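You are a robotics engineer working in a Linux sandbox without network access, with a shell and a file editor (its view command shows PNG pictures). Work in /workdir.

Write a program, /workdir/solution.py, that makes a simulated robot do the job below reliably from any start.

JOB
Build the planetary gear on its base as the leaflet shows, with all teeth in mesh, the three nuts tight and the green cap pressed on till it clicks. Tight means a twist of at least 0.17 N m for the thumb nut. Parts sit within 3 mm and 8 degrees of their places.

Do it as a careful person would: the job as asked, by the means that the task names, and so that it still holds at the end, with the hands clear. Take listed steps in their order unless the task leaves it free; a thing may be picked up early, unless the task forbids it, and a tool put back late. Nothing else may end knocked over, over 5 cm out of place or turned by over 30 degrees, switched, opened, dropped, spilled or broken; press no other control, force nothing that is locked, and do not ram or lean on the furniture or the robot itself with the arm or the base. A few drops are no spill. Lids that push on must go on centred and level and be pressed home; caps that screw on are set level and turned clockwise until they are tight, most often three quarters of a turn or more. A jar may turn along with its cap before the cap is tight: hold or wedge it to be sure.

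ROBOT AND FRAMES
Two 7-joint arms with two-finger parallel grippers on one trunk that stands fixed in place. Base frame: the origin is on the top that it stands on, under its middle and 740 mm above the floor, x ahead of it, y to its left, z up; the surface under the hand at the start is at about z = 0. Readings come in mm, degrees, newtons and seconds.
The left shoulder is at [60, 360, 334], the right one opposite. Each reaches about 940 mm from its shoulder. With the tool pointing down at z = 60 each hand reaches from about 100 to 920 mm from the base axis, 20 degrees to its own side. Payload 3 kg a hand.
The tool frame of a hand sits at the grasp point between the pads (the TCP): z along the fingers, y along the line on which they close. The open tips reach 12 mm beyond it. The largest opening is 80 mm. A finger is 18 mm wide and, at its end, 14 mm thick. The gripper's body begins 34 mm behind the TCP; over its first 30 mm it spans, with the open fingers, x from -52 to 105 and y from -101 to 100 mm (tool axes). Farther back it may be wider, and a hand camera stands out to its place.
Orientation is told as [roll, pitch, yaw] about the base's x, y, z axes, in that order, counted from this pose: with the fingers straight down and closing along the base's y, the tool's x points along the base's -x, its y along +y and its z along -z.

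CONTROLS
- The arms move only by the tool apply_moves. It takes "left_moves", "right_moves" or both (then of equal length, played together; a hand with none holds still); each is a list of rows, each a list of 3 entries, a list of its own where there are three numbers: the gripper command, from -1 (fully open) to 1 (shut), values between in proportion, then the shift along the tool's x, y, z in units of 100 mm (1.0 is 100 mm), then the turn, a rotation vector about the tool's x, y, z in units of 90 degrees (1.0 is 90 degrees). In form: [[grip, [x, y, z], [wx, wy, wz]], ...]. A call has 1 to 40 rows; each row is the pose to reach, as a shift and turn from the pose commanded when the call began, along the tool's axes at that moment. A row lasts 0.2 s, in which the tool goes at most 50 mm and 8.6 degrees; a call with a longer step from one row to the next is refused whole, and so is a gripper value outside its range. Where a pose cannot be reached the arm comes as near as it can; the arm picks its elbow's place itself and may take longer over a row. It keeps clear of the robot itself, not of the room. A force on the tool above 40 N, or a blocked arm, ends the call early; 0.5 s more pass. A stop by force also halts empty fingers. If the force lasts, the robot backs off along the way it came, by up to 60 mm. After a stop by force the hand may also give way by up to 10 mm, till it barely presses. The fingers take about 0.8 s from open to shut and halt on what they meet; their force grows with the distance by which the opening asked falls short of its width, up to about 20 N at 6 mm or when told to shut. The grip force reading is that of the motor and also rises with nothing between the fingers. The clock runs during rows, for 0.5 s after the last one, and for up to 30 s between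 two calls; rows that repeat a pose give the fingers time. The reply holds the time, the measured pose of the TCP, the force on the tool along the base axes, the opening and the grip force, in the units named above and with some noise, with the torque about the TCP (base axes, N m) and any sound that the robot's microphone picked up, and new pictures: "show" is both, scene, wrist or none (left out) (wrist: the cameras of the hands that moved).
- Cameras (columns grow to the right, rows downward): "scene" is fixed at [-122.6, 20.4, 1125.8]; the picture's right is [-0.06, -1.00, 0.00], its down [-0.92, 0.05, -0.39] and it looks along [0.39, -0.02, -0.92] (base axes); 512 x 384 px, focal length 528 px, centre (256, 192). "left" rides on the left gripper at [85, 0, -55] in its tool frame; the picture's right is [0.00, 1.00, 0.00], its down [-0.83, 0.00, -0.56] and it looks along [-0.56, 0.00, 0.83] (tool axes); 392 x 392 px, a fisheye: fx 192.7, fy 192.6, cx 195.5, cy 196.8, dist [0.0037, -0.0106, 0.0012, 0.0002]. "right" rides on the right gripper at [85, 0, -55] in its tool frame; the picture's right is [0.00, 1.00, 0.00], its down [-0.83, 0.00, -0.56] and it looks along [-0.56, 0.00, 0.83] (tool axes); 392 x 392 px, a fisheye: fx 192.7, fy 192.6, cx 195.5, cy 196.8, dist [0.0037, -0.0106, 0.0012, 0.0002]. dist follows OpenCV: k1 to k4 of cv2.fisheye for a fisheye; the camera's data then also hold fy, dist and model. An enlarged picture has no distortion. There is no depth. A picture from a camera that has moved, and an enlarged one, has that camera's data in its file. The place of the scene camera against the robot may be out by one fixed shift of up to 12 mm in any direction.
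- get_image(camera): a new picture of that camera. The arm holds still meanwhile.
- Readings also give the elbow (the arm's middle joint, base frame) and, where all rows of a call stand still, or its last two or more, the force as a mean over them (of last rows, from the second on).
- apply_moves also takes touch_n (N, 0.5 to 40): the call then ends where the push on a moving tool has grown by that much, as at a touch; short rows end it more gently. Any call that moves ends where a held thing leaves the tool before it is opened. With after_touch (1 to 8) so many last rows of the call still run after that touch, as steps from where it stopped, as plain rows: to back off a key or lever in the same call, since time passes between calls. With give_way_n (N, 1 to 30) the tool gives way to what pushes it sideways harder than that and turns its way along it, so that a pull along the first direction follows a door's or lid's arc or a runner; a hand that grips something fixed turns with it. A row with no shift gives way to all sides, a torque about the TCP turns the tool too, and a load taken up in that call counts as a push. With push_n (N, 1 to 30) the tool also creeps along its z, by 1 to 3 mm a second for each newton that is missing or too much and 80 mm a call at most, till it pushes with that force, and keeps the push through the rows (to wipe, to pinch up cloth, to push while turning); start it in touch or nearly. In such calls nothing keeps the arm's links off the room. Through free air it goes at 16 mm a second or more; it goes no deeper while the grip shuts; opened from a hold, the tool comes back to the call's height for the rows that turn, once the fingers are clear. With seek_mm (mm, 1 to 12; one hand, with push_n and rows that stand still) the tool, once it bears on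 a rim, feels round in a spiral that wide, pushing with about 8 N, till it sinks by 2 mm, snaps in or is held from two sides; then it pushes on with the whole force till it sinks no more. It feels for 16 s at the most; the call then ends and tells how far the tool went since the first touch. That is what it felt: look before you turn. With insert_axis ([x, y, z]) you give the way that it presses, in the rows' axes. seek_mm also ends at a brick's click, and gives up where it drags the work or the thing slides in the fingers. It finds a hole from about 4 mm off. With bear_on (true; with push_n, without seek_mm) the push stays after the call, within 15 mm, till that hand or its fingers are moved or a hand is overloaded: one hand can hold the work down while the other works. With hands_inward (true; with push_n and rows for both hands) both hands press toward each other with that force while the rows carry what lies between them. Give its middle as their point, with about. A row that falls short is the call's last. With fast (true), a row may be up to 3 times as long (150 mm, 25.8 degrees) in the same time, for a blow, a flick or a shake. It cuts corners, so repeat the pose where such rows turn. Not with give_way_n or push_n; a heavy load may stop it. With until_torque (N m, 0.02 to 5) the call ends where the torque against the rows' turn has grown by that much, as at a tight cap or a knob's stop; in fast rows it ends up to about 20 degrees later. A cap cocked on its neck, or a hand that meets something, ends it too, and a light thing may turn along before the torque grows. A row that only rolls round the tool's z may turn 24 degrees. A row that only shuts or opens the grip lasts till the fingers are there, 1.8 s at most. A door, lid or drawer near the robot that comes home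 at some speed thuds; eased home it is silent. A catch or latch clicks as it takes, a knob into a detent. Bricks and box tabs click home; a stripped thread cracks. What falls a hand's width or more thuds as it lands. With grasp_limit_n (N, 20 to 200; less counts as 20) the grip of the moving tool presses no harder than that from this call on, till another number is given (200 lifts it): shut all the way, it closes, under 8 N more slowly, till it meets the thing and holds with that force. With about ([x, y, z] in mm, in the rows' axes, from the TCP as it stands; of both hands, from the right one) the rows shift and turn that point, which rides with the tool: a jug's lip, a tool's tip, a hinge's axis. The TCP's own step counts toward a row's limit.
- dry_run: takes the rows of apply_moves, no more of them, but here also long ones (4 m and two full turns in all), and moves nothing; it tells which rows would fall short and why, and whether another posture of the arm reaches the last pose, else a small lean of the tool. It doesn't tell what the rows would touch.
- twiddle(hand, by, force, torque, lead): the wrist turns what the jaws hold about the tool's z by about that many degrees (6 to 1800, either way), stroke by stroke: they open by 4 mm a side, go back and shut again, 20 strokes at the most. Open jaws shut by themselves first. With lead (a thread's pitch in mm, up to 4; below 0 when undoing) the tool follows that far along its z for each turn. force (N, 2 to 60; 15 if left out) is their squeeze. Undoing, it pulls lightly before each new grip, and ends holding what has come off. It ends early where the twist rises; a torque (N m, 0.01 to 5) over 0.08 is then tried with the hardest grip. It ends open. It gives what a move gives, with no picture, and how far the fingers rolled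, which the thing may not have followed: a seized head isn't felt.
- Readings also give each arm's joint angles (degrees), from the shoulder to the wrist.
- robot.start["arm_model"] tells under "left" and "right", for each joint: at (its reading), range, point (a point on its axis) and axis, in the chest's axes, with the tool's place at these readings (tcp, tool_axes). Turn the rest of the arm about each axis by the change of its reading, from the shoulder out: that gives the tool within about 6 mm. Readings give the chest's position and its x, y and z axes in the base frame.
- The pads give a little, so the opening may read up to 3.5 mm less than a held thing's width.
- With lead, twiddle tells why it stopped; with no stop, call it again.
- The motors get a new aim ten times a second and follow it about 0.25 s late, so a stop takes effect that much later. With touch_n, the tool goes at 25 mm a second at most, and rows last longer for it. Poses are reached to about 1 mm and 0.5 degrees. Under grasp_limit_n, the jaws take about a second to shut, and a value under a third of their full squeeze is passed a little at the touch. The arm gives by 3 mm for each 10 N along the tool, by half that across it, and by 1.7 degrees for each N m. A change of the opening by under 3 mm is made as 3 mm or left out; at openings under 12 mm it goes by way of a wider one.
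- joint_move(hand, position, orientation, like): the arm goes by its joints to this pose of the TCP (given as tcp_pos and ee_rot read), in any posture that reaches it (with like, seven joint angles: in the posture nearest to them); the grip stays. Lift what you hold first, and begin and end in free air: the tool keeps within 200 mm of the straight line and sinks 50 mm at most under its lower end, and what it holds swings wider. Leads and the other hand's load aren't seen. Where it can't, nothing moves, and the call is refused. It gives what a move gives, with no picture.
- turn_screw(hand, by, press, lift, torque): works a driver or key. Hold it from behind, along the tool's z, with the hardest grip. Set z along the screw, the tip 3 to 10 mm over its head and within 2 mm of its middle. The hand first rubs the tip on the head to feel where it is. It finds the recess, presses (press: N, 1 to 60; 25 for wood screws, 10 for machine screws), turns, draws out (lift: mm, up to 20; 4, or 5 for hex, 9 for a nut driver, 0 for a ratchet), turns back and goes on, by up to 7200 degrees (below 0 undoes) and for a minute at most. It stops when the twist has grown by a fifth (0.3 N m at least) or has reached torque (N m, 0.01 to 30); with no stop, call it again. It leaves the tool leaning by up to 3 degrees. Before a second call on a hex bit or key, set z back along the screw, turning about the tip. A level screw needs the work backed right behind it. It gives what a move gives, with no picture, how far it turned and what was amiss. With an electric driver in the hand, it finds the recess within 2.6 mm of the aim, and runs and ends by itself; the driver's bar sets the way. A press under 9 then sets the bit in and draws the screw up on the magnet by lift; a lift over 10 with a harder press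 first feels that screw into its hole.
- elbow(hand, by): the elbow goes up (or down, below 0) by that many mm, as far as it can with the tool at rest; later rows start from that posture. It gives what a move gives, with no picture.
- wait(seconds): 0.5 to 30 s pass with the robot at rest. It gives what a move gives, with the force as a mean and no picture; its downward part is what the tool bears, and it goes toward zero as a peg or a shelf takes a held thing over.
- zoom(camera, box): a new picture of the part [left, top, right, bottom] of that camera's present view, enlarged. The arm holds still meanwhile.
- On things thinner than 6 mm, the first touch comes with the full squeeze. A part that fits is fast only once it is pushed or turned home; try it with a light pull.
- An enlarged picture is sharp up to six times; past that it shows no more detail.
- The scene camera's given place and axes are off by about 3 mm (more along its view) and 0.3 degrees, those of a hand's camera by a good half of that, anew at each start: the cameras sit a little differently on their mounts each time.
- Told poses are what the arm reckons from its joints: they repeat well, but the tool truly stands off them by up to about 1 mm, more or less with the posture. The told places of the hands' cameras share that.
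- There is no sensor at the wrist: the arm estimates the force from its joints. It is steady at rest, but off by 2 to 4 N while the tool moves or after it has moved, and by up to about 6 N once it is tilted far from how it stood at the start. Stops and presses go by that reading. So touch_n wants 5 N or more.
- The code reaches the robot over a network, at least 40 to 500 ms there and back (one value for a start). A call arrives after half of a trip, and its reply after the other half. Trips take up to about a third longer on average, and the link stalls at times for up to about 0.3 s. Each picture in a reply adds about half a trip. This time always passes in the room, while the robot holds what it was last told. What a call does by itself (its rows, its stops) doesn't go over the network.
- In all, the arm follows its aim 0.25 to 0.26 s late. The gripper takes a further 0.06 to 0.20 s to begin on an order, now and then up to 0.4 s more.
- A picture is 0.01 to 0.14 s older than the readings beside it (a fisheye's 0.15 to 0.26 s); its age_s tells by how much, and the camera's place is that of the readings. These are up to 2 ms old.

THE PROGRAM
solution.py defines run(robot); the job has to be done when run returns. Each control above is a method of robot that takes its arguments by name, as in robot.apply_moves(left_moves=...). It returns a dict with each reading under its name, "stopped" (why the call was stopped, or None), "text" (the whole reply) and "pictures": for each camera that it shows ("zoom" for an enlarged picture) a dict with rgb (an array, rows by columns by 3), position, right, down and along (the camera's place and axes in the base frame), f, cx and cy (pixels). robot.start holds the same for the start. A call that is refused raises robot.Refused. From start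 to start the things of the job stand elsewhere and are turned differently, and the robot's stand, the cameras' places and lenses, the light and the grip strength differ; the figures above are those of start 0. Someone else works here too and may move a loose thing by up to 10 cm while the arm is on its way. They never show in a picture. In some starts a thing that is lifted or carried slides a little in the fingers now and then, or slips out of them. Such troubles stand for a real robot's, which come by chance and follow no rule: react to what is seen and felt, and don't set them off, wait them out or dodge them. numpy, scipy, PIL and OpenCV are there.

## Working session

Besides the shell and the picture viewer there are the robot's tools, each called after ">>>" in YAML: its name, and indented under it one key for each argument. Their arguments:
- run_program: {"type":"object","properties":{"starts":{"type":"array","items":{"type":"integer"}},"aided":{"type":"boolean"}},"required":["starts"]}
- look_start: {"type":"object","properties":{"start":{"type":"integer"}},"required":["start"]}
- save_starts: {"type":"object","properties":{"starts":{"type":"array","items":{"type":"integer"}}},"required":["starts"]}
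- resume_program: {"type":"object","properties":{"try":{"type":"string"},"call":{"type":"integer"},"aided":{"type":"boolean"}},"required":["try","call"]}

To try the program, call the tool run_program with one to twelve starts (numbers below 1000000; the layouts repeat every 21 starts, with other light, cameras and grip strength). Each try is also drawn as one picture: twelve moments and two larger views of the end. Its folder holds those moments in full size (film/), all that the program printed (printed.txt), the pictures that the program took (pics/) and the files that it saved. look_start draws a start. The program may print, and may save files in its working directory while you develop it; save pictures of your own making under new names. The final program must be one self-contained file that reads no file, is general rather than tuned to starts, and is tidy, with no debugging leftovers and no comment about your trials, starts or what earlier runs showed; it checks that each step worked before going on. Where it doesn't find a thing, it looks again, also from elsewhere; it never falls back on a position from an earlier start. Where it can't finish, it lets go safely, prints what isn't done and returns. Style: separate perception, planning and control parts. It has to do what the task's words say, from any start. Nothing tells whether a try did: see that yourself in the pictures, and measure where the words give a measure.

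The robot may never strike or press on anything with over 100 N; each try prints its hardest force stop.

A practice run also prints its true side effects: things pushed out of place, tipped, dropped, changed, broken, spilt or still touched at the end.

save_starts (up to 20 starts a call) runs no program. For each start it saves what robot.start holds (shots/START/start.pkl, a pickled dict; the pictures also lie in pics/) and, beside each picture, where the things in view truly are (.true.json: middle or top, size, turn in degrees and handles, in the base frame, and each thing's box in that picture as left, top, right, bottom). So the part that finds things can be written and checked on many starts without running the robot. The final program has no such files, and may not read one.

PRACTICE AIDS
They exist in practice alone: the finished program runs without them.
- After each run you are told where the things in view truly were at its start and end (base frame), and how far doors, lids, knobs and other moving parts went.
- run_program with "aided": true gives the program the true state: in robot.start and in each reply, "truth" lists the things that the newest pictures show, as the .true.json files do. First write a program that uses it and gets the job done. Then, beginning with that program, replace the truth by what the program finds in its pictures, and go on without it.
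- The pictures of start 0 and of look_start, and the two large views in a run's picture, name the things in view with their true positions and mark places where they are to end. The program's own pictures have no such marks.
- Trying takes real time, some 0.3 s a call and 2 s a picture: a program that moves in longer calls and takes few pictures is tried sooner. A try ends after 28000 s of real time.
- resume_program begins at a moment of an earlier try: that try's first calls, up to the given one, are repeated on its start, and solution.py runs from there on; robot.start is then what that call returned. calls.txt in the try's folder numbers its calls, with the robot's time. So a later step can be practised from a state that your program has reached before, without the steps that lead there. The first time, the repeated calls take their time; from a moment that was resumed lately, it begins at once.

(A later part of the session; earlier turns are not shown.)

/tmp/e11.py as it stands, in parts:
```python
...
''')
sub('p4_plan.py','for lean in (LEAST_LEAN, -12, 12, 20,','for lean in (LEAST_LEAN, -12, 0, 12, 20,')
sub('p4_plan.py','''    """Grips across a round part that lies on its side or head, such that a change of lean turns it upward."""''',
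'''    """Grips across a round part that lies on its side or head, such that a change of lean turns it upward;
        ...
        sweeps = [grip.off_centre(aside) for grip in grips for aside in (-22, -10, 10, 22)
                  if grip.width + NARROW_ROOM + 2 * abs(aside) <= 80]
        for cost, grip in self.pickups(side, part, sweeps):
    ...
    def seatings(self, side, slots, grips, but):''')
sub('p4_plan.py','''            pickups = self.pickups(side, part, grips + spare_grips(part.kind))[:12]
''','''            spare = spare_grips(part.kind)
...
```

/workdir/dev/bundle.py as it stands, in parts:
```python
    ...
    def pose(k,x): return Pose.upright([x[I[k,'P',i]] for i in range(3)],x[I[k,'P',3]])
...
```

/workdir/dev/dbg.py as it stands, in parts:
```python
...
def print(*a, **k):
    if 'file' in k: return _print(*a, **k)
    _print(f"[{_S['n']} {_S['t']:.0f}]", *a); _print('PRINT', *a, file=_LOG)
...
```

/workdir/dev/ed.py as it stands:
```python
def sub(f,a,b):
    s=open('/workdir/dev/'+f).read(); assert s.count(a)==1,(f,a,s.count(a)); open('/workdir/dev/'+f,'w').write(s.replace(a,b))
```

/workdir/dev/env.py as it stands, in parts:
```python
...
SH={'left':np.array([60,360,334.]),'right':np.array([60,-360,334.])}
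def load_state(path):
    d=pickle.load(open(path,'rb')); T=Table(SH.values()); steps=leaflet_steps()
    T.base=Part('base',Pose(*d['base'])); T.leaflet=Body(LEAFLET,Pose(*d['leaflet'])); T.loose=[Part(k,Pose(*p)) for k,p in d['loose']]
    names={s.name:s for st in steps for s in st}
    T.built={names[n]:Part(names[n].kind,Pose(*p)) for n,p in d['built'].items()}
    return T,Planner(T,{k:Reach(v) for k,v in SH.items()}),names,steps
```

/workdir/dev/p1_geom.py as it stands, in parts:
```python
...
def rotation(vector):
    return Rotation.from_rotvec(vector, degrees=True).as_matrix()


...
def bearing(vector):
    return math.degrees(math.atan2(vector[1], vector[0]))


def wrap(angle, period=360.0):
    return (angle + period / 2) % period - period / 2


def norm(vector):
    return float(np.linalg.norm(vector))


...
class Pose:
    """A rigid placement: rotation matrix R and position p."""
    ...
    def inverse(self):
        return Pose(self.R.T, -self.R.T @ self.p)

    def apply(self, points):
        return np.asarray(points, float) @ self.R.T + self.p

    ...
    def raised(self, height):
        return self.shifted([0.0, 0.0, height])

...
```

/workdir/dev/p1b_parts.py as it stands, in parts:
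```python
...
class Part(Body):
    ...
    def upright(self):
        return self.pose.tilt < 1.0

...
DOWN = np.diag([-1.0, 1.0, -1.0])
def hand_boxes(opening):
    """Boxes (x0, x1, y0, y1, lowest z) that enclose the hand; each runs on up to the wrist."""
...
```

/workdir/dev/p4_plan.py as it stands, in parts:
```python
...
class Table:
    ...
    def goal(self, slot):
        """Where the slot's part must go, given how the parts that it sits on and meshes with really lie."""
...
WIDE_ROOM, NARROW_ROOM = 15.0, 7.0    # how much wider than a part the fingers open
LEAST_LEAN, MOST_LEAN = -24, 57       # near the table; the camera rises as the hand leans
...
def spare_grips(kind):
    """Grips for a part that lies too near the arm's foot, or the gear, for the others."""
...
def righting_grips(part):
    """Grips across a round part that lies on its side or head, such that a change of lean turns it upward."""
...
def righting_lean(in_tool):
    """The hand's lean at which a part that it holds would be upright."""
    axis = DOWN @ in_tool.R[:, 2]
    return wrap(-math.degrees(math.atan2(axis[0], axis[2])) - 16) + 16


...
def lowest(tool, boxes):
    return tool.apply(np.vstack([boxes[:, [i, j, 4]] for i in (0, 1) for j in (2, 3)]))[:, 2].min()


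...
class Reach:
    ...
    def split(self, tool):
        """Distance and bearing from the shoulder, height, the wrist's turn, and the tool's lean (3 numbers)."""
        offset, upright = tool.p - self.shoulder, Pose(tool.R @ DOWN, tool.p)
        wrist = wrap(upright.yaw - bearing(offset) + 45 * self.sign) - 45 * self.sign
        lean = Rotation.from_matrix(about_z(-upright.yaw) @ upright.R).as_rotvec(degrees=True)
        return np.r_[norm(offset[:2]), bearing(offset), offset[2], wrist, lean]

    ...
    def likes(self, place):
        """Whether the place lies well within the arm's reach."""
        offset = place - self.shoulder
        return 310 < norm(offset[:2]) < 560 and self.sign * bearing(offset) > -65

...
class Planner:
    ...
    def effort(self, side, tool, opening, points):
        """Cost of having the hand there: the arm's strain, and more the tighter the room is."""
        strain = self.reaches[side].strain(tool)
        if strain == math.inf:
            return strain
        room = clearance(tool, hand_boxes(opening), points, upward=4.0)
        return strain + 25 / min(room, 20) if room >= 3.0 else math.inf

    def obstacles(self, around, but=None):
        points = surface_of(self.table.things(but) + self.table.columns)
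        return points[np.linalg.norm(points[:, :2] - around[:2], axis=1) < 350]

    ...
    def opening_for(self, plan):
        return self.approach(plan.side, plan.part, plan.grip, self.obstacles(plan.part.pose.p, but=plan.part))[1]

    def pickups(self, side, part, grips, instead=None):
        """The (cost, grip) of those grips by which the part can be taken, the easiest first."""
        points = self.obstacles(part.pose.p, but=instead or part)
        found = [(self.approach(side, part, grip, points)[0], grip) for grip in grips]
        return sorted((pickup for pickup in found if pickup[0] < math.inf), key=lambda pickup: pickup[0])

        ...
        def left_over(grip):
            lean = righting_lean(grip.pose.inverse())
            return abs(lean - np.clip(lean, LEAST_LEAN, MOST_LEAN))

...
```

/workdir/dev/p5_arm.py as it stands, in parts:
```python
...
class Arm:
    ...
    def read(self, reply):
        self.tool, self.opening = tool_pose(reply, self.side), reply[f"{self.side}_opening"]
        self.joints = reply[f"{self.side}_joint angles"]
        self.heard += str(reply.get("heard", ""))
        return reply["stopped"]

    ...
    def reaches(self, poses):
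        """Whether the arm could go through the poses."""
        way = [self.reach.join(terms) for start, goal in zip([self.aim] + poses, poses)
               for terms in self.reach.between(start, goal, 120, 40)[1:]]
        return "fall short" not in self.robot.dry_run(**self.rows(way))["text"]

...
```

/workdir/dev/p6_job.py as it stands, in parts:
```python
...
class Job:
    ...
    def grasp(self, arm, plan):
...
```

```bash
cd /workdir/dev; python3 - <<'E'
s=open('/tmp/e11.py').read()
s=s.replace("""sub('p4_plan.py','for lean in (LEAST_LEAN, -12, 12, 20,','for lean in (LEAST_LEAN, -12, 0, 12, 20,')\n""","")
s=s[:s.index("sub('p4_plan.py','''            pickups = self.pickups(side, part, grips + spare_grips")]
s=s.replace("if grip.width + NARROW_ROOM + 2 * abs(aside) <= 80]","if grip.width + NARROW_ROOM + 2 * abs(aside) <= 80 and abs((part.pose @ grip.pose).R[2, 1]) < 0.1]")
s+='''
sub('p4_plan.py','pickups = self.pickups(side, part, grips + spare_grips(part.kind))[:12]','pickups = self.tight_pickups(side, part, grips + spare_grips(part.kind))[:12]')
sub('p4_plan.py','pickups = self.pickups(side, part, righting_grips(part))','pickups = self.tight_pickups(side, part, righting_grips(part))')
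sub('p4_plan.py',"""        def left_over(grip):
            lean = righting_lean(grip.pose.inverse())
            return abs(lean - np.clip(lean, LEAST_LEAN, MOST_LEAN))
""","""        def left_over(grip):
            in_tool = grip.pose.inverse()
            return (Pose(rotation([0, righting_lean(in_tool), 0]) @ DOWN, in_tool.p) @ in_tool).tilt
""")
sub('p4_plan.py',"""def righting_lean(in_tool):
    \\"\\"\\"The hand's lean at which a part that it holds would be upright.\\"\\"\\"
    axis = DOWN @ in_tool.R[:, 2]
    return wrap(-math.degrees(math.atan2(axis[0], axis[2])) - 16) + 16
""","""def righting_lean(in_tool, most=MOST_LEAN):
    \\"\\"\\"The hand's lean at which a part that it holds would be most nearly upright.\\"\\"\\"
    axis = DOWN @ in_tool.R[:, 2]
    return np.clip(wrap(-math.degrees(math.atan2(axis[0], axis[2])) - 16) + 16, LEAST_LEAN, most)
""")
sub('p4_plan.py',"""        leans = {np.clip(righting_lean(in_tool), LEAST_LEAN, most) for most in (MOST_LEAN, 45, 30)}
        for spot in [spot for spot in spots if reach.likes(spot)][:100:5]:
            points, heading = self.obstacles(spot, but=part), bearing(spot - reach.shoulder)
""","""        leans = {righting_lean(in_tool, most) for most in (MOST_LEAN, 45, 30)} | {0.0}
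        for spot in [spot for spot in spots if reach.likes(spot)][:140:7]:
            points, heading = self.obstacles(spot, but=part), bearing(spot - reach.shoulder)
""")
sub('p4_plan.py',"""                cost = self.effort(side, pose @ in_tool.inverse(), opening, points)
                if cost < math.inf:
                    found.append((cost + pose.tilt / 2 + norm(spot - part.pose.p) / 100, pose))
""","""                pose = pose.raised(np.clip(2.5 - lowest(pose @ in_tool.inverse(), hand_boxes(opening)), 0.0, 7.0))
                cost = self.effort(side, pose @ in_tool.inverse(), opening, points)
                cramped = max(0.0, 400 - norm(spot - reach.shoulder)) / 10 * (pose.tilt > 30)
                if cost < math.inf:
                    found.append((cost + cramped + pose.tilt / 2 + norm(spot - part.pose.p) / 100, pose))
""")
'''
open('/tmp/e11.py','w').write(s)
E
PYTHONPATH=. python3 /tmp/e11.py; cat > /tmp/t_p.py <<'E'
exec(open('/workdir/dev/env.py').read())
def show(ps):
    for p in ps[:4]: print('   ',p.side,f'cost {p.cost:.1f} lean {p.grip.lean} aside {p.grip.aside} w {p.grip.width} tilt {p.part.pose.tilt:.0f}>{p.goal.tilt:.0f}',p.grasp.p,P.reaches[p.side].split(p.grasp)[:4].round(),p.release.p,P.reaches[p.side].split(p.release)[:4].round(),'low',p.goal.apply(p.part.shape.surface)[:,2].min().round(1),P.opening_for(p))
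for f,slot,kind in (('020_start215/S0612','nut b','nut'),('020_start226/S0785','cap','cap'),('020_start229/S0279','sun 1','sun'),('020_start229/S0309','sun 1','sun'),('020_start229/S0416','sun 1','sun')):
    T,P,names,steps=load_state(f'/workdir/runs/{f}.pkl'); parts=[p for p in T.loose if p.kind==kind]; parts=[p for p in parts if p.astray] or parts
    print(f)
    for find in (P.direct,P.relays,P.rightings):
        t=time.time(); ps=find([names[slot]],parts,SH); print(' ',find.__name__,len(ps),round(time.time()-t,1)); show(ps)
E
python3 /tmp/t_p.py
```

```text
020_start215/S0612
  direct 0 0.9
  relays 40 39.2
    right cost 19.8 lean 12 aside -22 w 24.5 tilt 0>0 [407.03 -37.98  18.61] [473.  43.  19. -43.] [ 419.86 -149.44   18.61] [417.  30.  19. -45.] low 0.0 80.0
    right cost 19.8 lean 12 aside -22 w 24.5 tilt 0>0 [407.03 -37.98  18.61] [473.  43.  19. -43.] [ 439.86 -129.44   18.61] [444.  31.  19. -45.] low 0.0 80.0
    right cost 19.8 lean 12 aside -22 w 24.5 tilt 0>0 [407.03 -37.98  18.61] [473.  43.  19. -43.] [ 439.86 -109.44   18.61] [455.  33.  19. -45.] low 0.0 80.0
    right cost 19.8 lean 12 aside -22 w 24.5 tilt 0>0 [407.03 -37.98  18.61] [473.  43.  19. -43.] [439.86 -89.45  18.61] [466.  35.  19. -45.] low 0.0 80.0
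  rightings 0 0.0
020_start226/S0785
  direct 0 0.2
  relays 0 0.8
  rightings 0 3.2
020_start229/S0279
  direct 0 0.0
  relays 0 0.6
  rightings 36 4.1
    right cost 41.4 lean -12 aside 0.0 w 40.5 tilt 111>42 [ 362.19 -227.33   28.97] [330.  24.  29.  30.] [ 469.96 -514.05   25.41] [438. -21.  25.   0.] low 5.6 55.5
    right cost 41.4 lean -12 aside 0.0 w 40.5 tilt 111>42 [ 362.19 -227.33   30.97] [330.  24.  31.  30.] [ 471.71 -514.71   25.41] [440. -21.  25.   0.] low 4.9 55.5
    right cost 41.7 lean -12 aside 0.0 w 40.5 tilt 111>42 [ 362.19 -227.33   28.97] [330.  24.  29.  30.] [ 510.32 -472.9    25.41] [464. -14.  25.   0.] low 5.6 55.5
    right cost 41.7 lean -12 aside 0.0 w 40.5 tilt 111>42 [ 362.19 -227.33   28.97] [330.  24.  29.  30.] [ 469.79 -534.48   25.41] [445. -23.  25.   0.] low 5.6 55.5
020_start229/S0309
  direct 0 0.0
  relays 4 1.8
    right cost 12.7 lean 57 aside 0.0 w 24.0 tilt 77>0 [ 351.98 -243.95   30.2 ] [314.  22.  30.  24.] [ 385.13 -450.83   26.08] [338. -16.  26.  10.] low 0.0 39.0
    right cost 13.6 lean 57 aside 0.0 w 24.0 tilt 77>0 [ 351.98 -243.95   30.2 ] [314.  22.  30.  24.] [ 385.15 -389.9    26.08] [327.  -5.  26.  10.] low 0.0 39.0
    right cost 13.9 lean 57 aside 0.0 w 24.0 tilt 77>0 [ 351.98 -243.95   30.2 ] [314.  22.  30.  24.] [ 385.16 -410.21   26.08] [329.  -9.  26.  10.] low 0.0 39.0
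    right cost 14.0 lean 57 aside 0.0 w 24.0 tilt 77>0 [ 351.98 -243.95   30.2 ] [314.  22.  30.  24.] [ 385.16 -430.53   26.08] [333. -12.  26.  10.] low 0.0 39.0
  rightings 36 4.0
    right cost 24.2 lean -12 aside 0.0 w 40.5 tilt 77>20 [ 362.29 -227.21   31.3 ] [330.  24.  31.  30.] [ 366.12 -222.05   17.35] [336.  24.  17.  29.] low 0.4 55.5
    right cost 24.2 lean -12 aside 0.0 w 40.5 tilt 77>20 [ 362.29 -227.21   29.3 ] [330.  24.  29.  30.] [ 365.12 -223.4    17.35] [334.  24.  17.  29.] low 1.5 55.5
    right cost 24.9 lean -12 aside 0.0 w 40.5 tilt 77>20 [ 362.29 -227.21   29.3 ] [330.  24.  29.  30.] [ 404.73 -183.13   17.35] [387.  27.  17.  29.] low 1.5 55.5
    right cost 24.9 lean -12 aside 0.0 w 40.5 tilt 77>20 [ 362.29 -227.21   31.3 ] [330.  24.  31.  30.] [ 405.66 -181.73   17.35] [389.  27.  17.  29.] low 0.4 55.5
020_start229/S0416
  direct 0 0.0
  relays 0 0.5
  rightings 18 2.5
    right cost 23.9 lean -12 aside 0.0 w 40.5 tilt 77>20 [ 363.61 -471.64   29.29] [323. -20.  29.   0.] [ 368.06 -473.27   17.35] [328. -20.  17.   0.] low 1.5 55.5
    right cost 23.9 lean -12 aside 0.0 w 40.5 tilt 77>20 [ 363.61 -471.64   31.29] [323. -20.  31.   0.] [ 369.64 -473.85   17.35] [330. -20.  17.   0.] low 0.4 55.5
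    right cost 24.5 lean -12 aside 0.0 w 40.5 tilt 77>20 [ 363.61 -471.64   29.29] [323. -20.  29.   0.] [ 327.18 -535.02   17.35] [319. -33.  17.   0.] low 1.5 55.5
    right cost 24.5 lean -12 aside 0.0 w 40.5 tilt 77>20 [ 363.61 -471.64   31.29] [323. -20.  31.   0.] [ 328.59 -535.94   17.35] [321. -33.  17.   0.] low 0.4 55.5
```

```bash
cd /workdir; ls; ls dev runs | head -150; wc -l dev/p*.py
```

```text
dev
dev_bak1
dev_bak2
dev_bak3
dev_bak4
dev_bak5
pics
runs
shots
solution.py
start0
truth.py
dev:
X0.pkl
b2.py
b3.py
b4.py
build.py
bundle.py
cal.py
cal_shapes.py
calb.py
dbg.py
e1.py
e2.py
e3.py
e4.py
e5.py
ed.py
env.py
f1.py
f2.py
layouts.pkl
lg.sh
lib0.py
mock.py
mont.py
p0_head.py
p1_geom.py
p1b_parts.py
p2_view.py
p3_find.py
p4_plan.py
p5_arm.py
p6_job.py
render.py
t_plan.py
t_state.py
tools.py
v1.py
v2.py
v3.py
v4.py
v5.py
v6.py
v7.py
v8.py
x_drops.py

runs:
002_start0
003_start0
004_start0
005_start0
006_start1
006_start12
006_start5
006_start9
007_start0
008_start0
009_start0
009_start1
009_start9
010_start0
011_start0
012_start0
012_start1
012_start9
013_start9
014_start9
015_start9
016_start10
016_start13
016_start14
016_start16
016_start2
016_start3
016_start4
016_start6
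016_start7
017_start25
017_start29
017_start31
017_start39
018_start48
019_start105
019_start108
019_start114
019_start120
020_start211
020_start214
020_start215
020_start217
020_start218
020_start221
020_start226
020_start227
020_start229
    16 dev/p0_head.py
   250 dev/p1_geom.py
   118 dev/p1b_parts.py
   213 dev/p2_view.py
   350 dev/p3_find.py
   450 dev/p4_plan.py
   205 dev/p5_arm.py
   511 dev/p6_job.py
  2113 total
```

```bash
cd /workdir/dev; cat p4*.py
```

```text
# =============================================================================
# Planning: the gear
# =============================================================================

class Slot:
    """A part's place in the gear, in the base's frame.
    entry: height above its seat at which the part first meets others; on: the slots that centre it;
    meshes: (slot, ratio) pairs that tell how far it must turn when those are turned; ring: a planet's ring."""

    def __init__(self, name, kind, height, entry, yaw=0.0, offset=(0, 0, 0), on=(), meshes=(), ring=None):
        self.name, self.kind, self.entry, self.on, self.meshes, self.ring = name, kind, entry, on, meshes, ring
        self.pose = Pose.upright(offset, yaw).raised(height)


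def leaflet_steps():
    """The leaflet's steps; each is a list of slots that may be filled in any order."""
    steps, sun = [[Slot("bush", "bush", PLATE_TOP, 14.0)]], None
    for stage, level in ((1, PLATE_TOP), (2, PLATE_TOP + STAGE_HEIGHT)):
        below = [sun] if sun else []
        carrier = Slot(f"carrier {stage}", "carrier", level + 9, 5.0, 60, on=below, meshes=[(s, 1) for s in below])
        ring = Slot(f"ring {stage}", "ring", level, POST_TOP - level)
        planets = [Slot(f"planet {stage}{letter}", "planet", level + 14.5, 16.5, angle + 15, polar(PIN_CIRCLE, angle),
                        on=[carrier], ring=ring) for letter, angle in zip("abc", (60, 180, 300))]
        sun = Slot(f"sun {stage}", "sun", level + 14, TOOTH_HEIGHT, on=[carrier],
                   meshes=[(carrier, 2)] + [(planet, -1 / 3) for planet in planets])
        steps += [[carrier], [ring], planets, [sun]]
    bridge = Slot("bridge", "bridge", 62.0, POST_TOP - 62.0)
    nuts = [Slot(f"nut {letter}", "nut", 77.0, POST_TOP - 77.0, offset=polar(POST_CIRCLE, angle))
            for letter, angle in zip("abc", (0, 120, 240))]
    wheel = Slot("wheel", "wheel", 71.0, 6.0, 30, on=[sun, bridge], meshes=[(sun, 1)])
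    return steps + [[bridge], nuts, [wheel], [Slot("cap", "cap", 93.7, 5.3, on=[wheel])]]


class Table:
    """What is known of the things on the table."""

    BACKLASH = {"sun": 2.0}
    ON_POSTS = ("bush", "ring", "bridge")

    def __init__(self, shoulders):
        self.columns = [Body(COLUMN, Pose.upright(p * [1, 1, 0])) for p in [*shoulders, np.zeros(3)]]
        self.base = self.leaflet = None
        self.loose, self.built = [], {}
        self.felt = []    # stand-ins for things that were felt where none had been seen

    def things(self, but=None):
        """All that the hands must keep off."""
        known = [self.base, self.leaflet, *self.loose, *self.felt, *self.built.values()]
        return [body for body in known if body is not None and body is not but]

    def near(self, place, but=None):
        """The things that may hide, or bear, a part at that place."""
        return [body for body in self.things(but) if body is not self.leaflet
                and norm((body.pose.p - place)[:2]) < 170 + body.shape.radius]

    def missing(self):
        """How many parts of each kind are neither built in nor known to lie about."""
        known = [part.kind for part in [*self.loose, *self.built.values()]]
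        return {kind: count - known.count(kind) for kind, count in COUNT.items()}

    def turn_of(self, slot):
        """How far the slot's part is turned from where the leaflet has it."""
        return wrap(self.built[slot].pose.yaw - self.base.pose.yaw - slot.pose.yaw, PERIOD.get(slot.kind, 1e-9))

    def goal(self, slot):
        """Where the slot's part must go, given how the parts that it sits on and meshes with really lie."""
        pose = self.base.pose @ slot.pose
        position = np.mean([self.built[on].pose.p + about_z(self.turn_of(on)) @ (pose.p - (self.base.pose @ on.pose).p)
                            for on in slot.on] or [pose.p], axis=0)
        turn = sum(ratio * self.turn_of(other) for other, ratio in slot.meshes)
        backlash = self.BACKLASH.get(slot.kind, 0.0)
        return Pose.upright(position, pose.yaw + turn - np.clip(turn, -backlash, backlash))

    def meshed(self, slot, slack):
        """Where a planet meshes with its ring, with that much slack, as nearly as its carrier can be drawn there."""
        ring = Pose.upright(self.built[slot.ring].pose.p, self.base.pose.yaw + self.turn_of(slot.ring))
        pin, floats = self.goal(slot).p - ring.p, bool(slot.on[0].on)
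        radius, play = norm(pin[:2]), 4.0 if floats else 0.7
        place = polar(np.clip(PIN_CIRCLE - slack, radius - play, radius + play), bearing(slot.pose.p))
        return ring @ Pose.upright(place, slot.pose.yaw).raised(pin[2])

    def axis(self):
        """A point on the axis that the rings give the gear."""
        return np.mean([part.pose.p for part in self.built.values() if part.kind == "ring"] or [self.base.pose.p], axis=0)

    def level(self, stand=None):
        """Sets the gear upright, with its parts at their known heights. With stand, it is put there
        for a new look, and the parts that the base's posts hold are drawn toward their places."""
        fitted = self.base.pose
        self.base.pose = stand or Pose.upright([*fitted.apply([0, 0, 40])[:2], fitted.p[2]], fitted.yaw)
        for slot, part in self.built.items():
            local = fitted.inverse() @ part.pose
            offset = (local.p - slot.pose.p) * [1, 1, 0] * (0.5 if stand and slot.kind in self.ON_POSTS else 1.0)
            part.pose = self.base.pose @ Pose.upright(slot.pose.p + offset, local.yaw)


# =============================================================================
# Planning: grips and routes
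# =============================================================================

ROUND_GRIPS = {    # width, height of the finger tips above the part's foot
    "bush": (28.0, 2.2), "planet": (18.0, 12.3), "sun": (24.0, 12.0), "nut": (24.5, 5.0), "wheel": (51.8, 17.5),
    "cap": (21.6, 7.5)}
RIMS = {    # width, and height of its middle, of a round part's widest section
    "bush": (28.0, 4.5), "planet": (40.5, 5.0), "sun": (40.5, 5.0), "nut": (24.5, 8.6), "wheel": (51.8, 22.0),
    "cap": (21.6, 10.3)}
WIDE_ROOM, NARROW_ROOM = 15.0, 7.0    # how much wider than a part the fingers open
LEAST_LEAN, MOST_LEAN = -24, 57       # near the table; the camera rises as the hand leans


class Grip:
    """The tool's pose in a part's frame, and the width of what the fingers hold.
    tips: their height above place; by_corner: leaning pads hold the part near their lowest corner."""

    def __init__(self, place, yaw, width, tips, lean=0.0, by_corner=False):
        turn = about_z(yaw) @ rotation([0, lean, 0]) @ DOWN
        corner = 9.0 * np.clip(lean / 40, -1, 1) * by_corner
        rise = (9.0 - abs(corner)) * math.sin(math.radians(abs(lean))) * by_corner
        self.pose = Pose(turn, place + (tips + rise) * UPRIGHT - turn @ [-corner, 0, TIP])
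        self.width, self.lean, self.aside = width, lean, 0.0

    def opening(self, room):
        return min(80.0, self.width + room)

    def off_centre(self, aside):
        """The same grip, begun that far to one side: the closing fingers sweep the part to their middle."""
        grip = copy.copy(self)
        grip.aside = aside
        return grip

    @property
    def start(self):
        return self.pose.shifted(self.aside * self.pose.R[:, 1])


def building_grips(kind):
    """Grips by which a part can be put into the gear."""
    if kind == "carrier":    # across two of its pins
        return [Grip(polar(PIN_CIRCLE / 2, a), a + flip, 70.4, 11.0) for a in (60, 180, 300) for flip in (0, 180)]
    if kind == "ring":       # by its wall, between the lugs
        return [Grip(polar(59.2, a), a + flip, 13.5, 15.0 - lean / 6, lean)
                for a in range(5, 360, 10) if 20 < a % 120 < 100 for flip in (90, 270) for lean in (0, 10, 20, 30)]
    if kind == "bridge":     # across an arm, near the middle
        return [Grip(polar(34.0, a), a + flip, 16.1, 9.0) for a in (0, 120, 240) for flip in (0, 180)]
    if kind == "sun":        # by two flats of its hexagon
        return [Grip(np.zeros(3), a, 15.0, 20.8) for a in range(30, 360, 60)]
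    return [Grip(np.zeros(3), a, *ROUND_GRIPS[kind]) for a in range(0, 360, 10)]


def spare_grips(kind):
    """Grips for a part that lies too near the arm's foot, or the gear, for the others."""
    if kind == "carrier":    # by one pin
        return [Grip(polar(PIN_CIRCLE, a), yaw, 8.0, 9.0, lean)
                for a in (0, 120, 240) for yaw in range(0, 360, 15) for lean in (-15, 0, 15, 30)]
    if kind == "bridge":     # by a lug
        return [Grip(polar(POST_CIRCLE, a), a + flip, 19.0, 4.0, lean, by_corner=True)
                for a in (0, 120, 240) for flip in (0, 180) for lean in (-15, 0, 15, 30)]
    return [Grip(np.zeros(3), yaw, *ROUND_GRIPS[kind], lean, by_corner=True) for yaw in range(0, 360, 10)
            for lean in (LEAST_LEAN, -12, 12, 20, 28, 36, 44, 51, MOST_LEAN) if kind in ROUND_GRIPS]


def righting_grips(part):
    """Grips across a round part that lies on its side or head, such that a change of lean turns it upward;
    and by its ends, which only serve to take it out of a tight place."""
    if part.kind not in RIMS:
        return []
    width, height = RIMS[part.kind]
    heading = bearing(part.pose.R[:, 2])
    yaws = range(0, 360, 15) if part.pose.tilt > 168 else (heading, heading + 180)
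    grips = [Grip(part.pose.apply(height * UPRIGHT), yaw, width, -depth, lean, by_corner=True)
             for yaw in yaws for lean in (LEAST_LEAN, -12, 0, 15, 30, 45) for depth in (5.0, 3.0)]
    grips += [Grip(part.middle, heading + turn, part.shape.height, -5.0, lean, by_corner=True)
              for turn in (90, 270) for lean in (LEAST_LEAN, -12, 0, 15, 30, 45) if abs(part.pose.tilt - 90) < 15]
    for grip in grips:
        grip.pose = part.pose.inverse() @ grip.pose
    return grips


def righting_lean(in_tool, most=MOST_LEAN):
    """The hand's lean at which a part that it holds would be most nearly upright."""
    axis = DOWN @ in_tool.R[:, 2]
    return np.clip(wrap(-math.degrees(math.atan2(axis[0], axis[2])) - 16) + 16, LEAST_LEAN, most)


def spread(points, margin):
    """The points, shifted by margin to each side."""
    return np.vstack([points + polar(margin, angle) for angle in range(0, 360, 45)])


def surface_of(bodies):
    return np.vstack([body.surface for body in bodies] + [np.zeros((0, 3))])


def load_box(part, tool):
    local = tool.inverse().apply(part.surface)
    return np.r_[local[:, 0].min(), local[:, 0].max(), local[:, 1].min(), local[:, 1].max(), local[:, 2].max()]


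def lowest(tool, boxes):
    return tool.apply(np.vstack([boxes[:, [i, j, 4]] for i in (0, 1) for j in (2, 3)]))[:, 2].min()


def clearance(tool, boxes, points, upward=1.0):
    """Least gap from the hand's boxes to the points and the table; gaps along the tool count upward times."""
    local = (points - tool.p) @ tool.R
    x, y, z = local[(np.abs(local[:, :2]).max(1, initial=0) < 190) & (local[:, 2] < boxes[:, 4].max() + 30)].T[..., None]
    gaps = np.max([boxes[:, 0] - x, x - boxes[:, 1], boxes[:, 2] - y, y - boxes[:, 3], upward * (z - boxes[:, 4])], 0)
    return float(gaps.min(initial=upward * lowest(tool, boxes)))


class Reach:
    """Where an arm works well, in polar terms around its shoulder."""

    def __init__(self, shoulder):
        self.shoulder, self.sign = shoulder * [1, 1, 0], np.sign(shoulder[1])

    def split(self, tool):
        """Distance and bearing from the shoulder, height, the wrist's turn, and the tool's lean (3 numbers)."""
        offset, upright = tool.p - self.shoulder, Pose(tool.R @ DOWN, tool.p)
        wrist = wrap(upright.yaw - bearing(offset) + 45 * self.sign) - 45 * self.sign
        lean = Rotation.from_matrix(about_z(-upright.yaw) @ upright.R).as_rotvec(degrees=True)
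        return np.r_[norm(offset[:2]), bearing(offset), offset[2], wrist, lean]

    def join(self, terms):
        distance, heading, height, wrist = terms[:4]
        return Pose(about_z(heading + wrist) @ rotation(terms[4:]) @ DOWN,
                    self.shoulder + polar(distance, heading) + height * UPRIGHT)

    def strain(self, tool):
        """How awkward the pose is for the arm; infinite where it is out of reach."""
        distance, heading, _, wrist = self.split(tool)[:4]
        outward, sideways, up = about_z(-heading) @ -tool.R[:, 2]
        inward, aside = math.degrees(math.atan2(outward, up)), math.degrees(math.asin(sideways))
        spare = inward - np.interp(distance, [110, 140, 180, 230, 275, 330, 500], [56, 48, 30, 15, 0, -18, -45])
        stretch = distance + 250 * outward
        off_trunk = np.interp(distance, [520, 680], [78, 68]) + self.sign * heading
        roll = -self.sign * wrist
        if up < 0.45 or spare < 0 or stretch > 740 or off_trunk < 0 or abs(aside) > 30 or not -100 < roll < 185:
            return math.inf
        return (max(0.0, 18 - spare) / 5 + max(0.0, stretch - 520) / 50 + max(0.0, 15 - off_trunk) / 5
                + ((roll - 15) / 110) ** 2 + math.hypot(inward, 1.5 * aside) / 8)

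    def likes(self, place):
        """Whether the place lies well within the arm's reach."""
        offset = place - self.shoulder
        return 310 < norm(offset[:2]) < 560 and self.sign * bearing(offset) > -65

    def between(self, start, goal, step, turn):
        """Terms of poses from start to goal, round the shoulder, about step (mm) and turn (degrees) apart."""
        first, last = self.split(start), self.split(goal)
        count = max(start.apart(goal)[0] / step, max(abs(last - first)[3], start.apart(goal)[1]) / turn)
        return np.linspace(first, last, 2 + int(count))

    def raised_clear(self, terms, boxes, points):
        """The terms, raised to a gentle arch on which the boxes keep clear of the points."""
        heights = []
        for row in terms:
            tool = self.join(row)
            tool = tool.raised(max(0.0, 30 - lowest(tool, boxes)))
            while clearance(tool, boxes, points) < 12 and tool.p[2] < 330:
                tool = tool.raised(4.0)
            heights.append(tool.p[2])
        steps = np.abs(np.subtract.outer(np.arange(len(terms)), np.arange(len(terms))))
        heights = (heights - 22.0 * np.maximum(steps - 1, 0)).max(1)
        arch = np.minimum(np.maximum.accumulate(heights), np.maximum.accumulate(heights[::-1])[::-1])
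        return np.c_[terms[:, :2], arch, terms[:, 3:]]

    def route(self, start, goal, boxes, points, loaded):
        """Legs from start to goal: up, round the shoulder, and down. A load goes the lowest of a few ways."""
        terms, bows = self.between(start, goal, 20, 8), [0.0]
        if loaded:
            terms[1:-1, 2], bows = terms[:, 2].min(), np.array([0.0, -0.12, 0.12, -0.25]) * start.apart(goal)[0]
        ways = []
        for bow in bows:
            bowed = terms[:, 0] + bow * np.sin(np.linspace(0, np.pi, len(terms)))
            distances = np.clip(bowed, np.minimum(terms[:, 0], 340), np.maximum(terms[:, 0], 540))
            way = self.raised_clear(np.c_[distances, terms[:, 1:]], boxes, points)
            ways.append((way[:, 2].mean() + abs(bow) / 50, [self.join(row) for row in way]))
        across = min(ways, key=lambda way: way[0])[1]
        return [[across[0]], across[1:], [goal]]


class Plan:
    """Take part with grip, by the arm on side, and put it at goal: into slot, or else down on the table."""

    def __init__(self, cost, side, part, grip, goal, slot=None):
        self.cost, self.side, self.part, self.grip, self.goal, self.slot = cost, side, part, grip, goal, slot
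        self.grasp, self.release = part.pose @ grip.start, goal @ grip.pose


class Planner:
    """Finds ways to fill slots, the easiest first."""

    def __init__(self, table, reaches):
        self.table, self.reaches = table, reaches

    def effort(self, side, tool, opening, points):
        """Cost of having the hand there: the arm's strain, and more the tighter the room is."""
        strain = self.reaches[side].strain(tool)
        if strain == math.inf:
            return strain
        room = clearance(tool, hand_boxes(opening), points, upward=4.0)
        return strain + 25 / min(room, 20) if room >= 3.0 else math.inf

    def obstacles(self, around, but=None):
        points = surface_of(self.table.things(but) + self.table.columns)
        return points[np.linalg.norm(points[:, :2] - around[:2], axis=1) < 350]

    def approach(self, side, part, grip, points):
        """(cost, opening) of coming down around the part; in a tight place the fingers open less."""
        for extra, room in ((0.0, WIDE_ROOM), (4.0, NARROW_ROOM)):
            opening = grip.opening(room + 2 * abs(grip.aside))
            cost = extra + self.effort(side, part.pose @ grip.start, opening, points)
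            if cost < math.inf:
                break
        return cost, opening

    def opening_for(self, plan):
        return self.approach(plan.side, plan.part, plan.grip, self.obstacles(plan.part.pose.p, but=plan.part))[1]

    def pickups(self, side, part, grips, instead=None):
        """The (cost, grip) of those grips by which the part can be taken, the easiest first."""
        points = self.obstacles(part.pose.p, but=instead or part)
        found = [(self.approach(side, part, grip, points)[0], grip) for grip in grips]
        return sorted((pickup for pickup in found if pickup[0] < math.inf), key=lambda pickup: pickup[0])

    def tight_pickups(self, side, part, grips):
        """The pickups of a part that is only to be moved; where there are few, also those begun off centre."""
        found, points = self.pickups(side, part, grips), self.obstacles(part.pose.p, but=part)
        if len(found) >= 6 or part.kind not in ROUND_GRIPS:
            return found
        low = points[points[:, 2] < part.surface[:, 2].max(), :2]
        sweeps = [grip.off_centre(aside) for grip in grips for aside in (-22, -10, 10, 22)
                  if grip.width + NARROW_ROOM + 2 * abs(aside) <= 80 and abs((part.pose @ grip.pose).R[2, 1]) < 0.1]
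        for cost, grip in self.pickups(side, part, sweeps):
            tool = part.pose @ grip.start
            room = np.linalg.norm(low - (part.middle + grip.aside * tool.R[:, 1])[:2], axis=1).min(initial=math.inf)
            if room > part.shape.radius - 1 and self.effort(side, tool, grip.width, points) < math.inf:
                found.append((cost + 4 + abs(grip.aside) / 4, grip))
        return sorted(found, key=lambda pickup: pickup[0])

    def seatings(self, side, slots, grips, but):
        """For each grip, the (cost, goal, slot) at which the hand can let go of the part."""
        points = self.obstacles(self.table.base.pose.p, but)
        known, found = {}, {grip: [] for grip in grips}
        for slot in slots:
            goal = self.table.goal(slot)
            for turn, grip in itertools.product(range(0, 360, PERIOD.get(slot.kind, 10)), grips):
                turned = goal.turned(turn)
                tool = turned @ grip.pose
                key = (slot, *np.round(np.r_[tool.p, 50 * tool.R[:, 0]], 1))
                if key not in known:
                    known[key] = self.effort(side, tool, grip.opening(NARROW_ROOM), points)
                if known[key] < math.inf:
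                    found[grip].append((known[key], turned, slot))
        return found

    def direct(self, slots, parts, sides):
        """Plans that take one of the parts straight to one of the slots."""
        grips, plans = building_grips(slots[0].kind), []
        for side in sides:
            seatings = self.seatings(side, slots, grips, but=parts[0])
            for part in parts:
                for cost, grip in self.pickups(side, part, grips):
                    options = [(more + abs(wrap(goal.yaw - part.pose.yaw)) / 200, goal, slot)
                               for more, goal, slot in seatings[grip]]
                    for more, goal, slot in sorted(options, key=lambda option: option[0])[:3]:
                        plans.append(Plan(cost + more, side, part, grip, goal, slot))
        return sorted(plans, key=lambda plan: plan.cost)

    def viewpoints(self, side, mount, place):
        """(cost, pose) of the tool's poses from which a camera on that mount looks down at the place, the best first."""
        reach, found = self.reaches[side], []
        points, things = self.obstacles(place), self.table.near(place)
        probes = spread(place + 12 * UPRIGHT, 15)
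        distance, heading = reach.split(Pose(DOWN, place))[:2]
        for back, wrist in itertools.product((0, 50, 100), range(-150, 151, 15)):
            tool = reach.join([np.clip(distance - back, 320, 620), heading, 160 + back / 2, wrist, 0, 0, 0])
            eye = (tool @ mount).p
            if reach.strain(tool) < math.inf and clearance(tool, hand_boxes(80), points) > 15:
                hidden = np.mean(np.any([body.hides(probes, eye) for body in things] + [probes[:, 2] < 0], axis=0))
                found.append((reach.strain(tool) + 5 * hidden + back / 25 + norm((eye - place)[:2]) / 60, tool))
        return sorted(found, key=lambda viewpoint: viewpoint[0])

    def free_spots(self, part):
        """Places on the table with room for the part and the fingers around it, the nearest first."""
        middle = self.table.base.pose.p[1]
        spots = np.array(list(itertools.product(np.arange(200, 580, 20.0), middle + np.arange(-520, 521, 20.0), [0.0])))
        points = surface_of(self.table.things(but=part) + self.table.columns)[::5, :2]
        room = part.shape.radius + 28
        spots = [spot for spot in spots if np.linalg.norm(points - spot[:2], axis=1).min() > room]
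        return sorted(spots, key=lambda spot: norm(spot - part.pose.p))

    def relays(self, slots, parts, sides):
        """Plans that set a part down where an arm can take it to one of the slots."""
        grips, plans = building_grips(slots[0].kind), []
        usable = {side: [grip for grip, seats in self.seatings(side, slots, grips, parts[0]).items() if seats]
                  for side in self.reaches}
        for part, side in itertools.product(parts, sides):
            shoulder = self.reaches[side].shoulder
            pickups = self.tight_pickups(side, part, grips + spare_grips(part.kind))[:12]
            spots = [spot for spot in self.free_spots(part) if pickups and 310 < norm(spot - shoulder) < 640
                     and any(usable[taker] and 320 < norm(spot - reach.shoulder) < 620
                             for taker, reach in self.reaches.items())]
            enough = len(plans) + 20
            for spot in spots[:60]:
                swing = bearing(spot - shoulder) - bearing(part.pose.p - shoulder)
                moved = Part(part.kind, Pose.upright(spot, part.pose.yaw + swing))
                onward = [cost for taker in self.reaches for cost, _ in self.pickups(taker, moved, usable[taker], part)]
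                if onward:
                    down = {grip: cost for cost, grip in self.pickups(side, moved, [g for _, g in pickups], part)}
                    plans += [Plan(cost + (down[grip] + min(onward)) / 3, side, part, grip, moved.pose)
                              for cost, grip in pickups if grip in down]
                if len(plans) >= enough:
                    break
        return sorted(plans, key=lambda plan: plan.cost)

    def layings(self, side, part, in_tool, opening, spots):
        """(cost, pose) of the ways to put a held part down on one of the spots, as nearly upright as the hand can."""
        reach, found = self.reaches[side], []
        leans = {righting_lean(in_tool, most) for most in (MOST_LEAN, 45, 30)} | {0.0}
        for spot in [spot for spot in spots if reach.likes(spot)][:140:7]:
            points, heading = self.obstacles(spot, but=part), bearing(spot - reach.shoulder)
            for lean, wrist in itertools.product(leans, range(-90, 91, 30)):
                turn = about_z(heading + wrist) @ rotation([0, lean, 0]) @ DOWN @ in_tool.R
                lying = part.shape.surface @ turn.T
                pose = Pose(turn, spot - [*lying.mean(0)[:2], lying[:, 2].min()])
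                pose = pose.raised(np.clip(2.5 - lowest(pose @ in_tool.inverse(), hand_boxes(opening)), 0.0, 7.0))
                cost = self.effort(side, pose @ in_tool.inverse(), opening, points)
                cramped = max(0.0, 400 - norm(spot - reach.shoulder)) / 10 * (pose.tilt > 30)
                if cost < math.inf:
                    found.append((cost + cramped + pose.tilt / 2 + norm(spot - part.pose.p) / 100, pose))
        return sorted(found, key=lambda laying: laying[0])

    def rightings(self, slots, parts, sides):
        """Plans that turn a fallen part as far toward upright as one grip can."""
        def left_over(grip):
            in_tool = grip.pose.inverse()
            return (Pose(rotation([0, righting_lean(in_tool), 0]) @ DOWN, in_tool.p) @ in_tool).tilt

        plans = []
        for part, side in itertools.product([part for part in parts if not part.upright], sides):
            spots = self.free_spots(part)
            pickups = self.tight_pickups(side, part, righting_grips(part))
            for cost, grip in sorted(pickups, key=lambda pickup: pickup[0] + left_over(pickup[1]) / 2)[:6]:
                layings = self.layings(side, part, grip.pose.inverse(), grip.opening(NARROW_ROOM), spots)
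                plans += [Plan(cost + more, side, part, grip, pose) for more, pose in layings[:3]]
        return sorted(plans, key=lambda plan: plan.cost)
```

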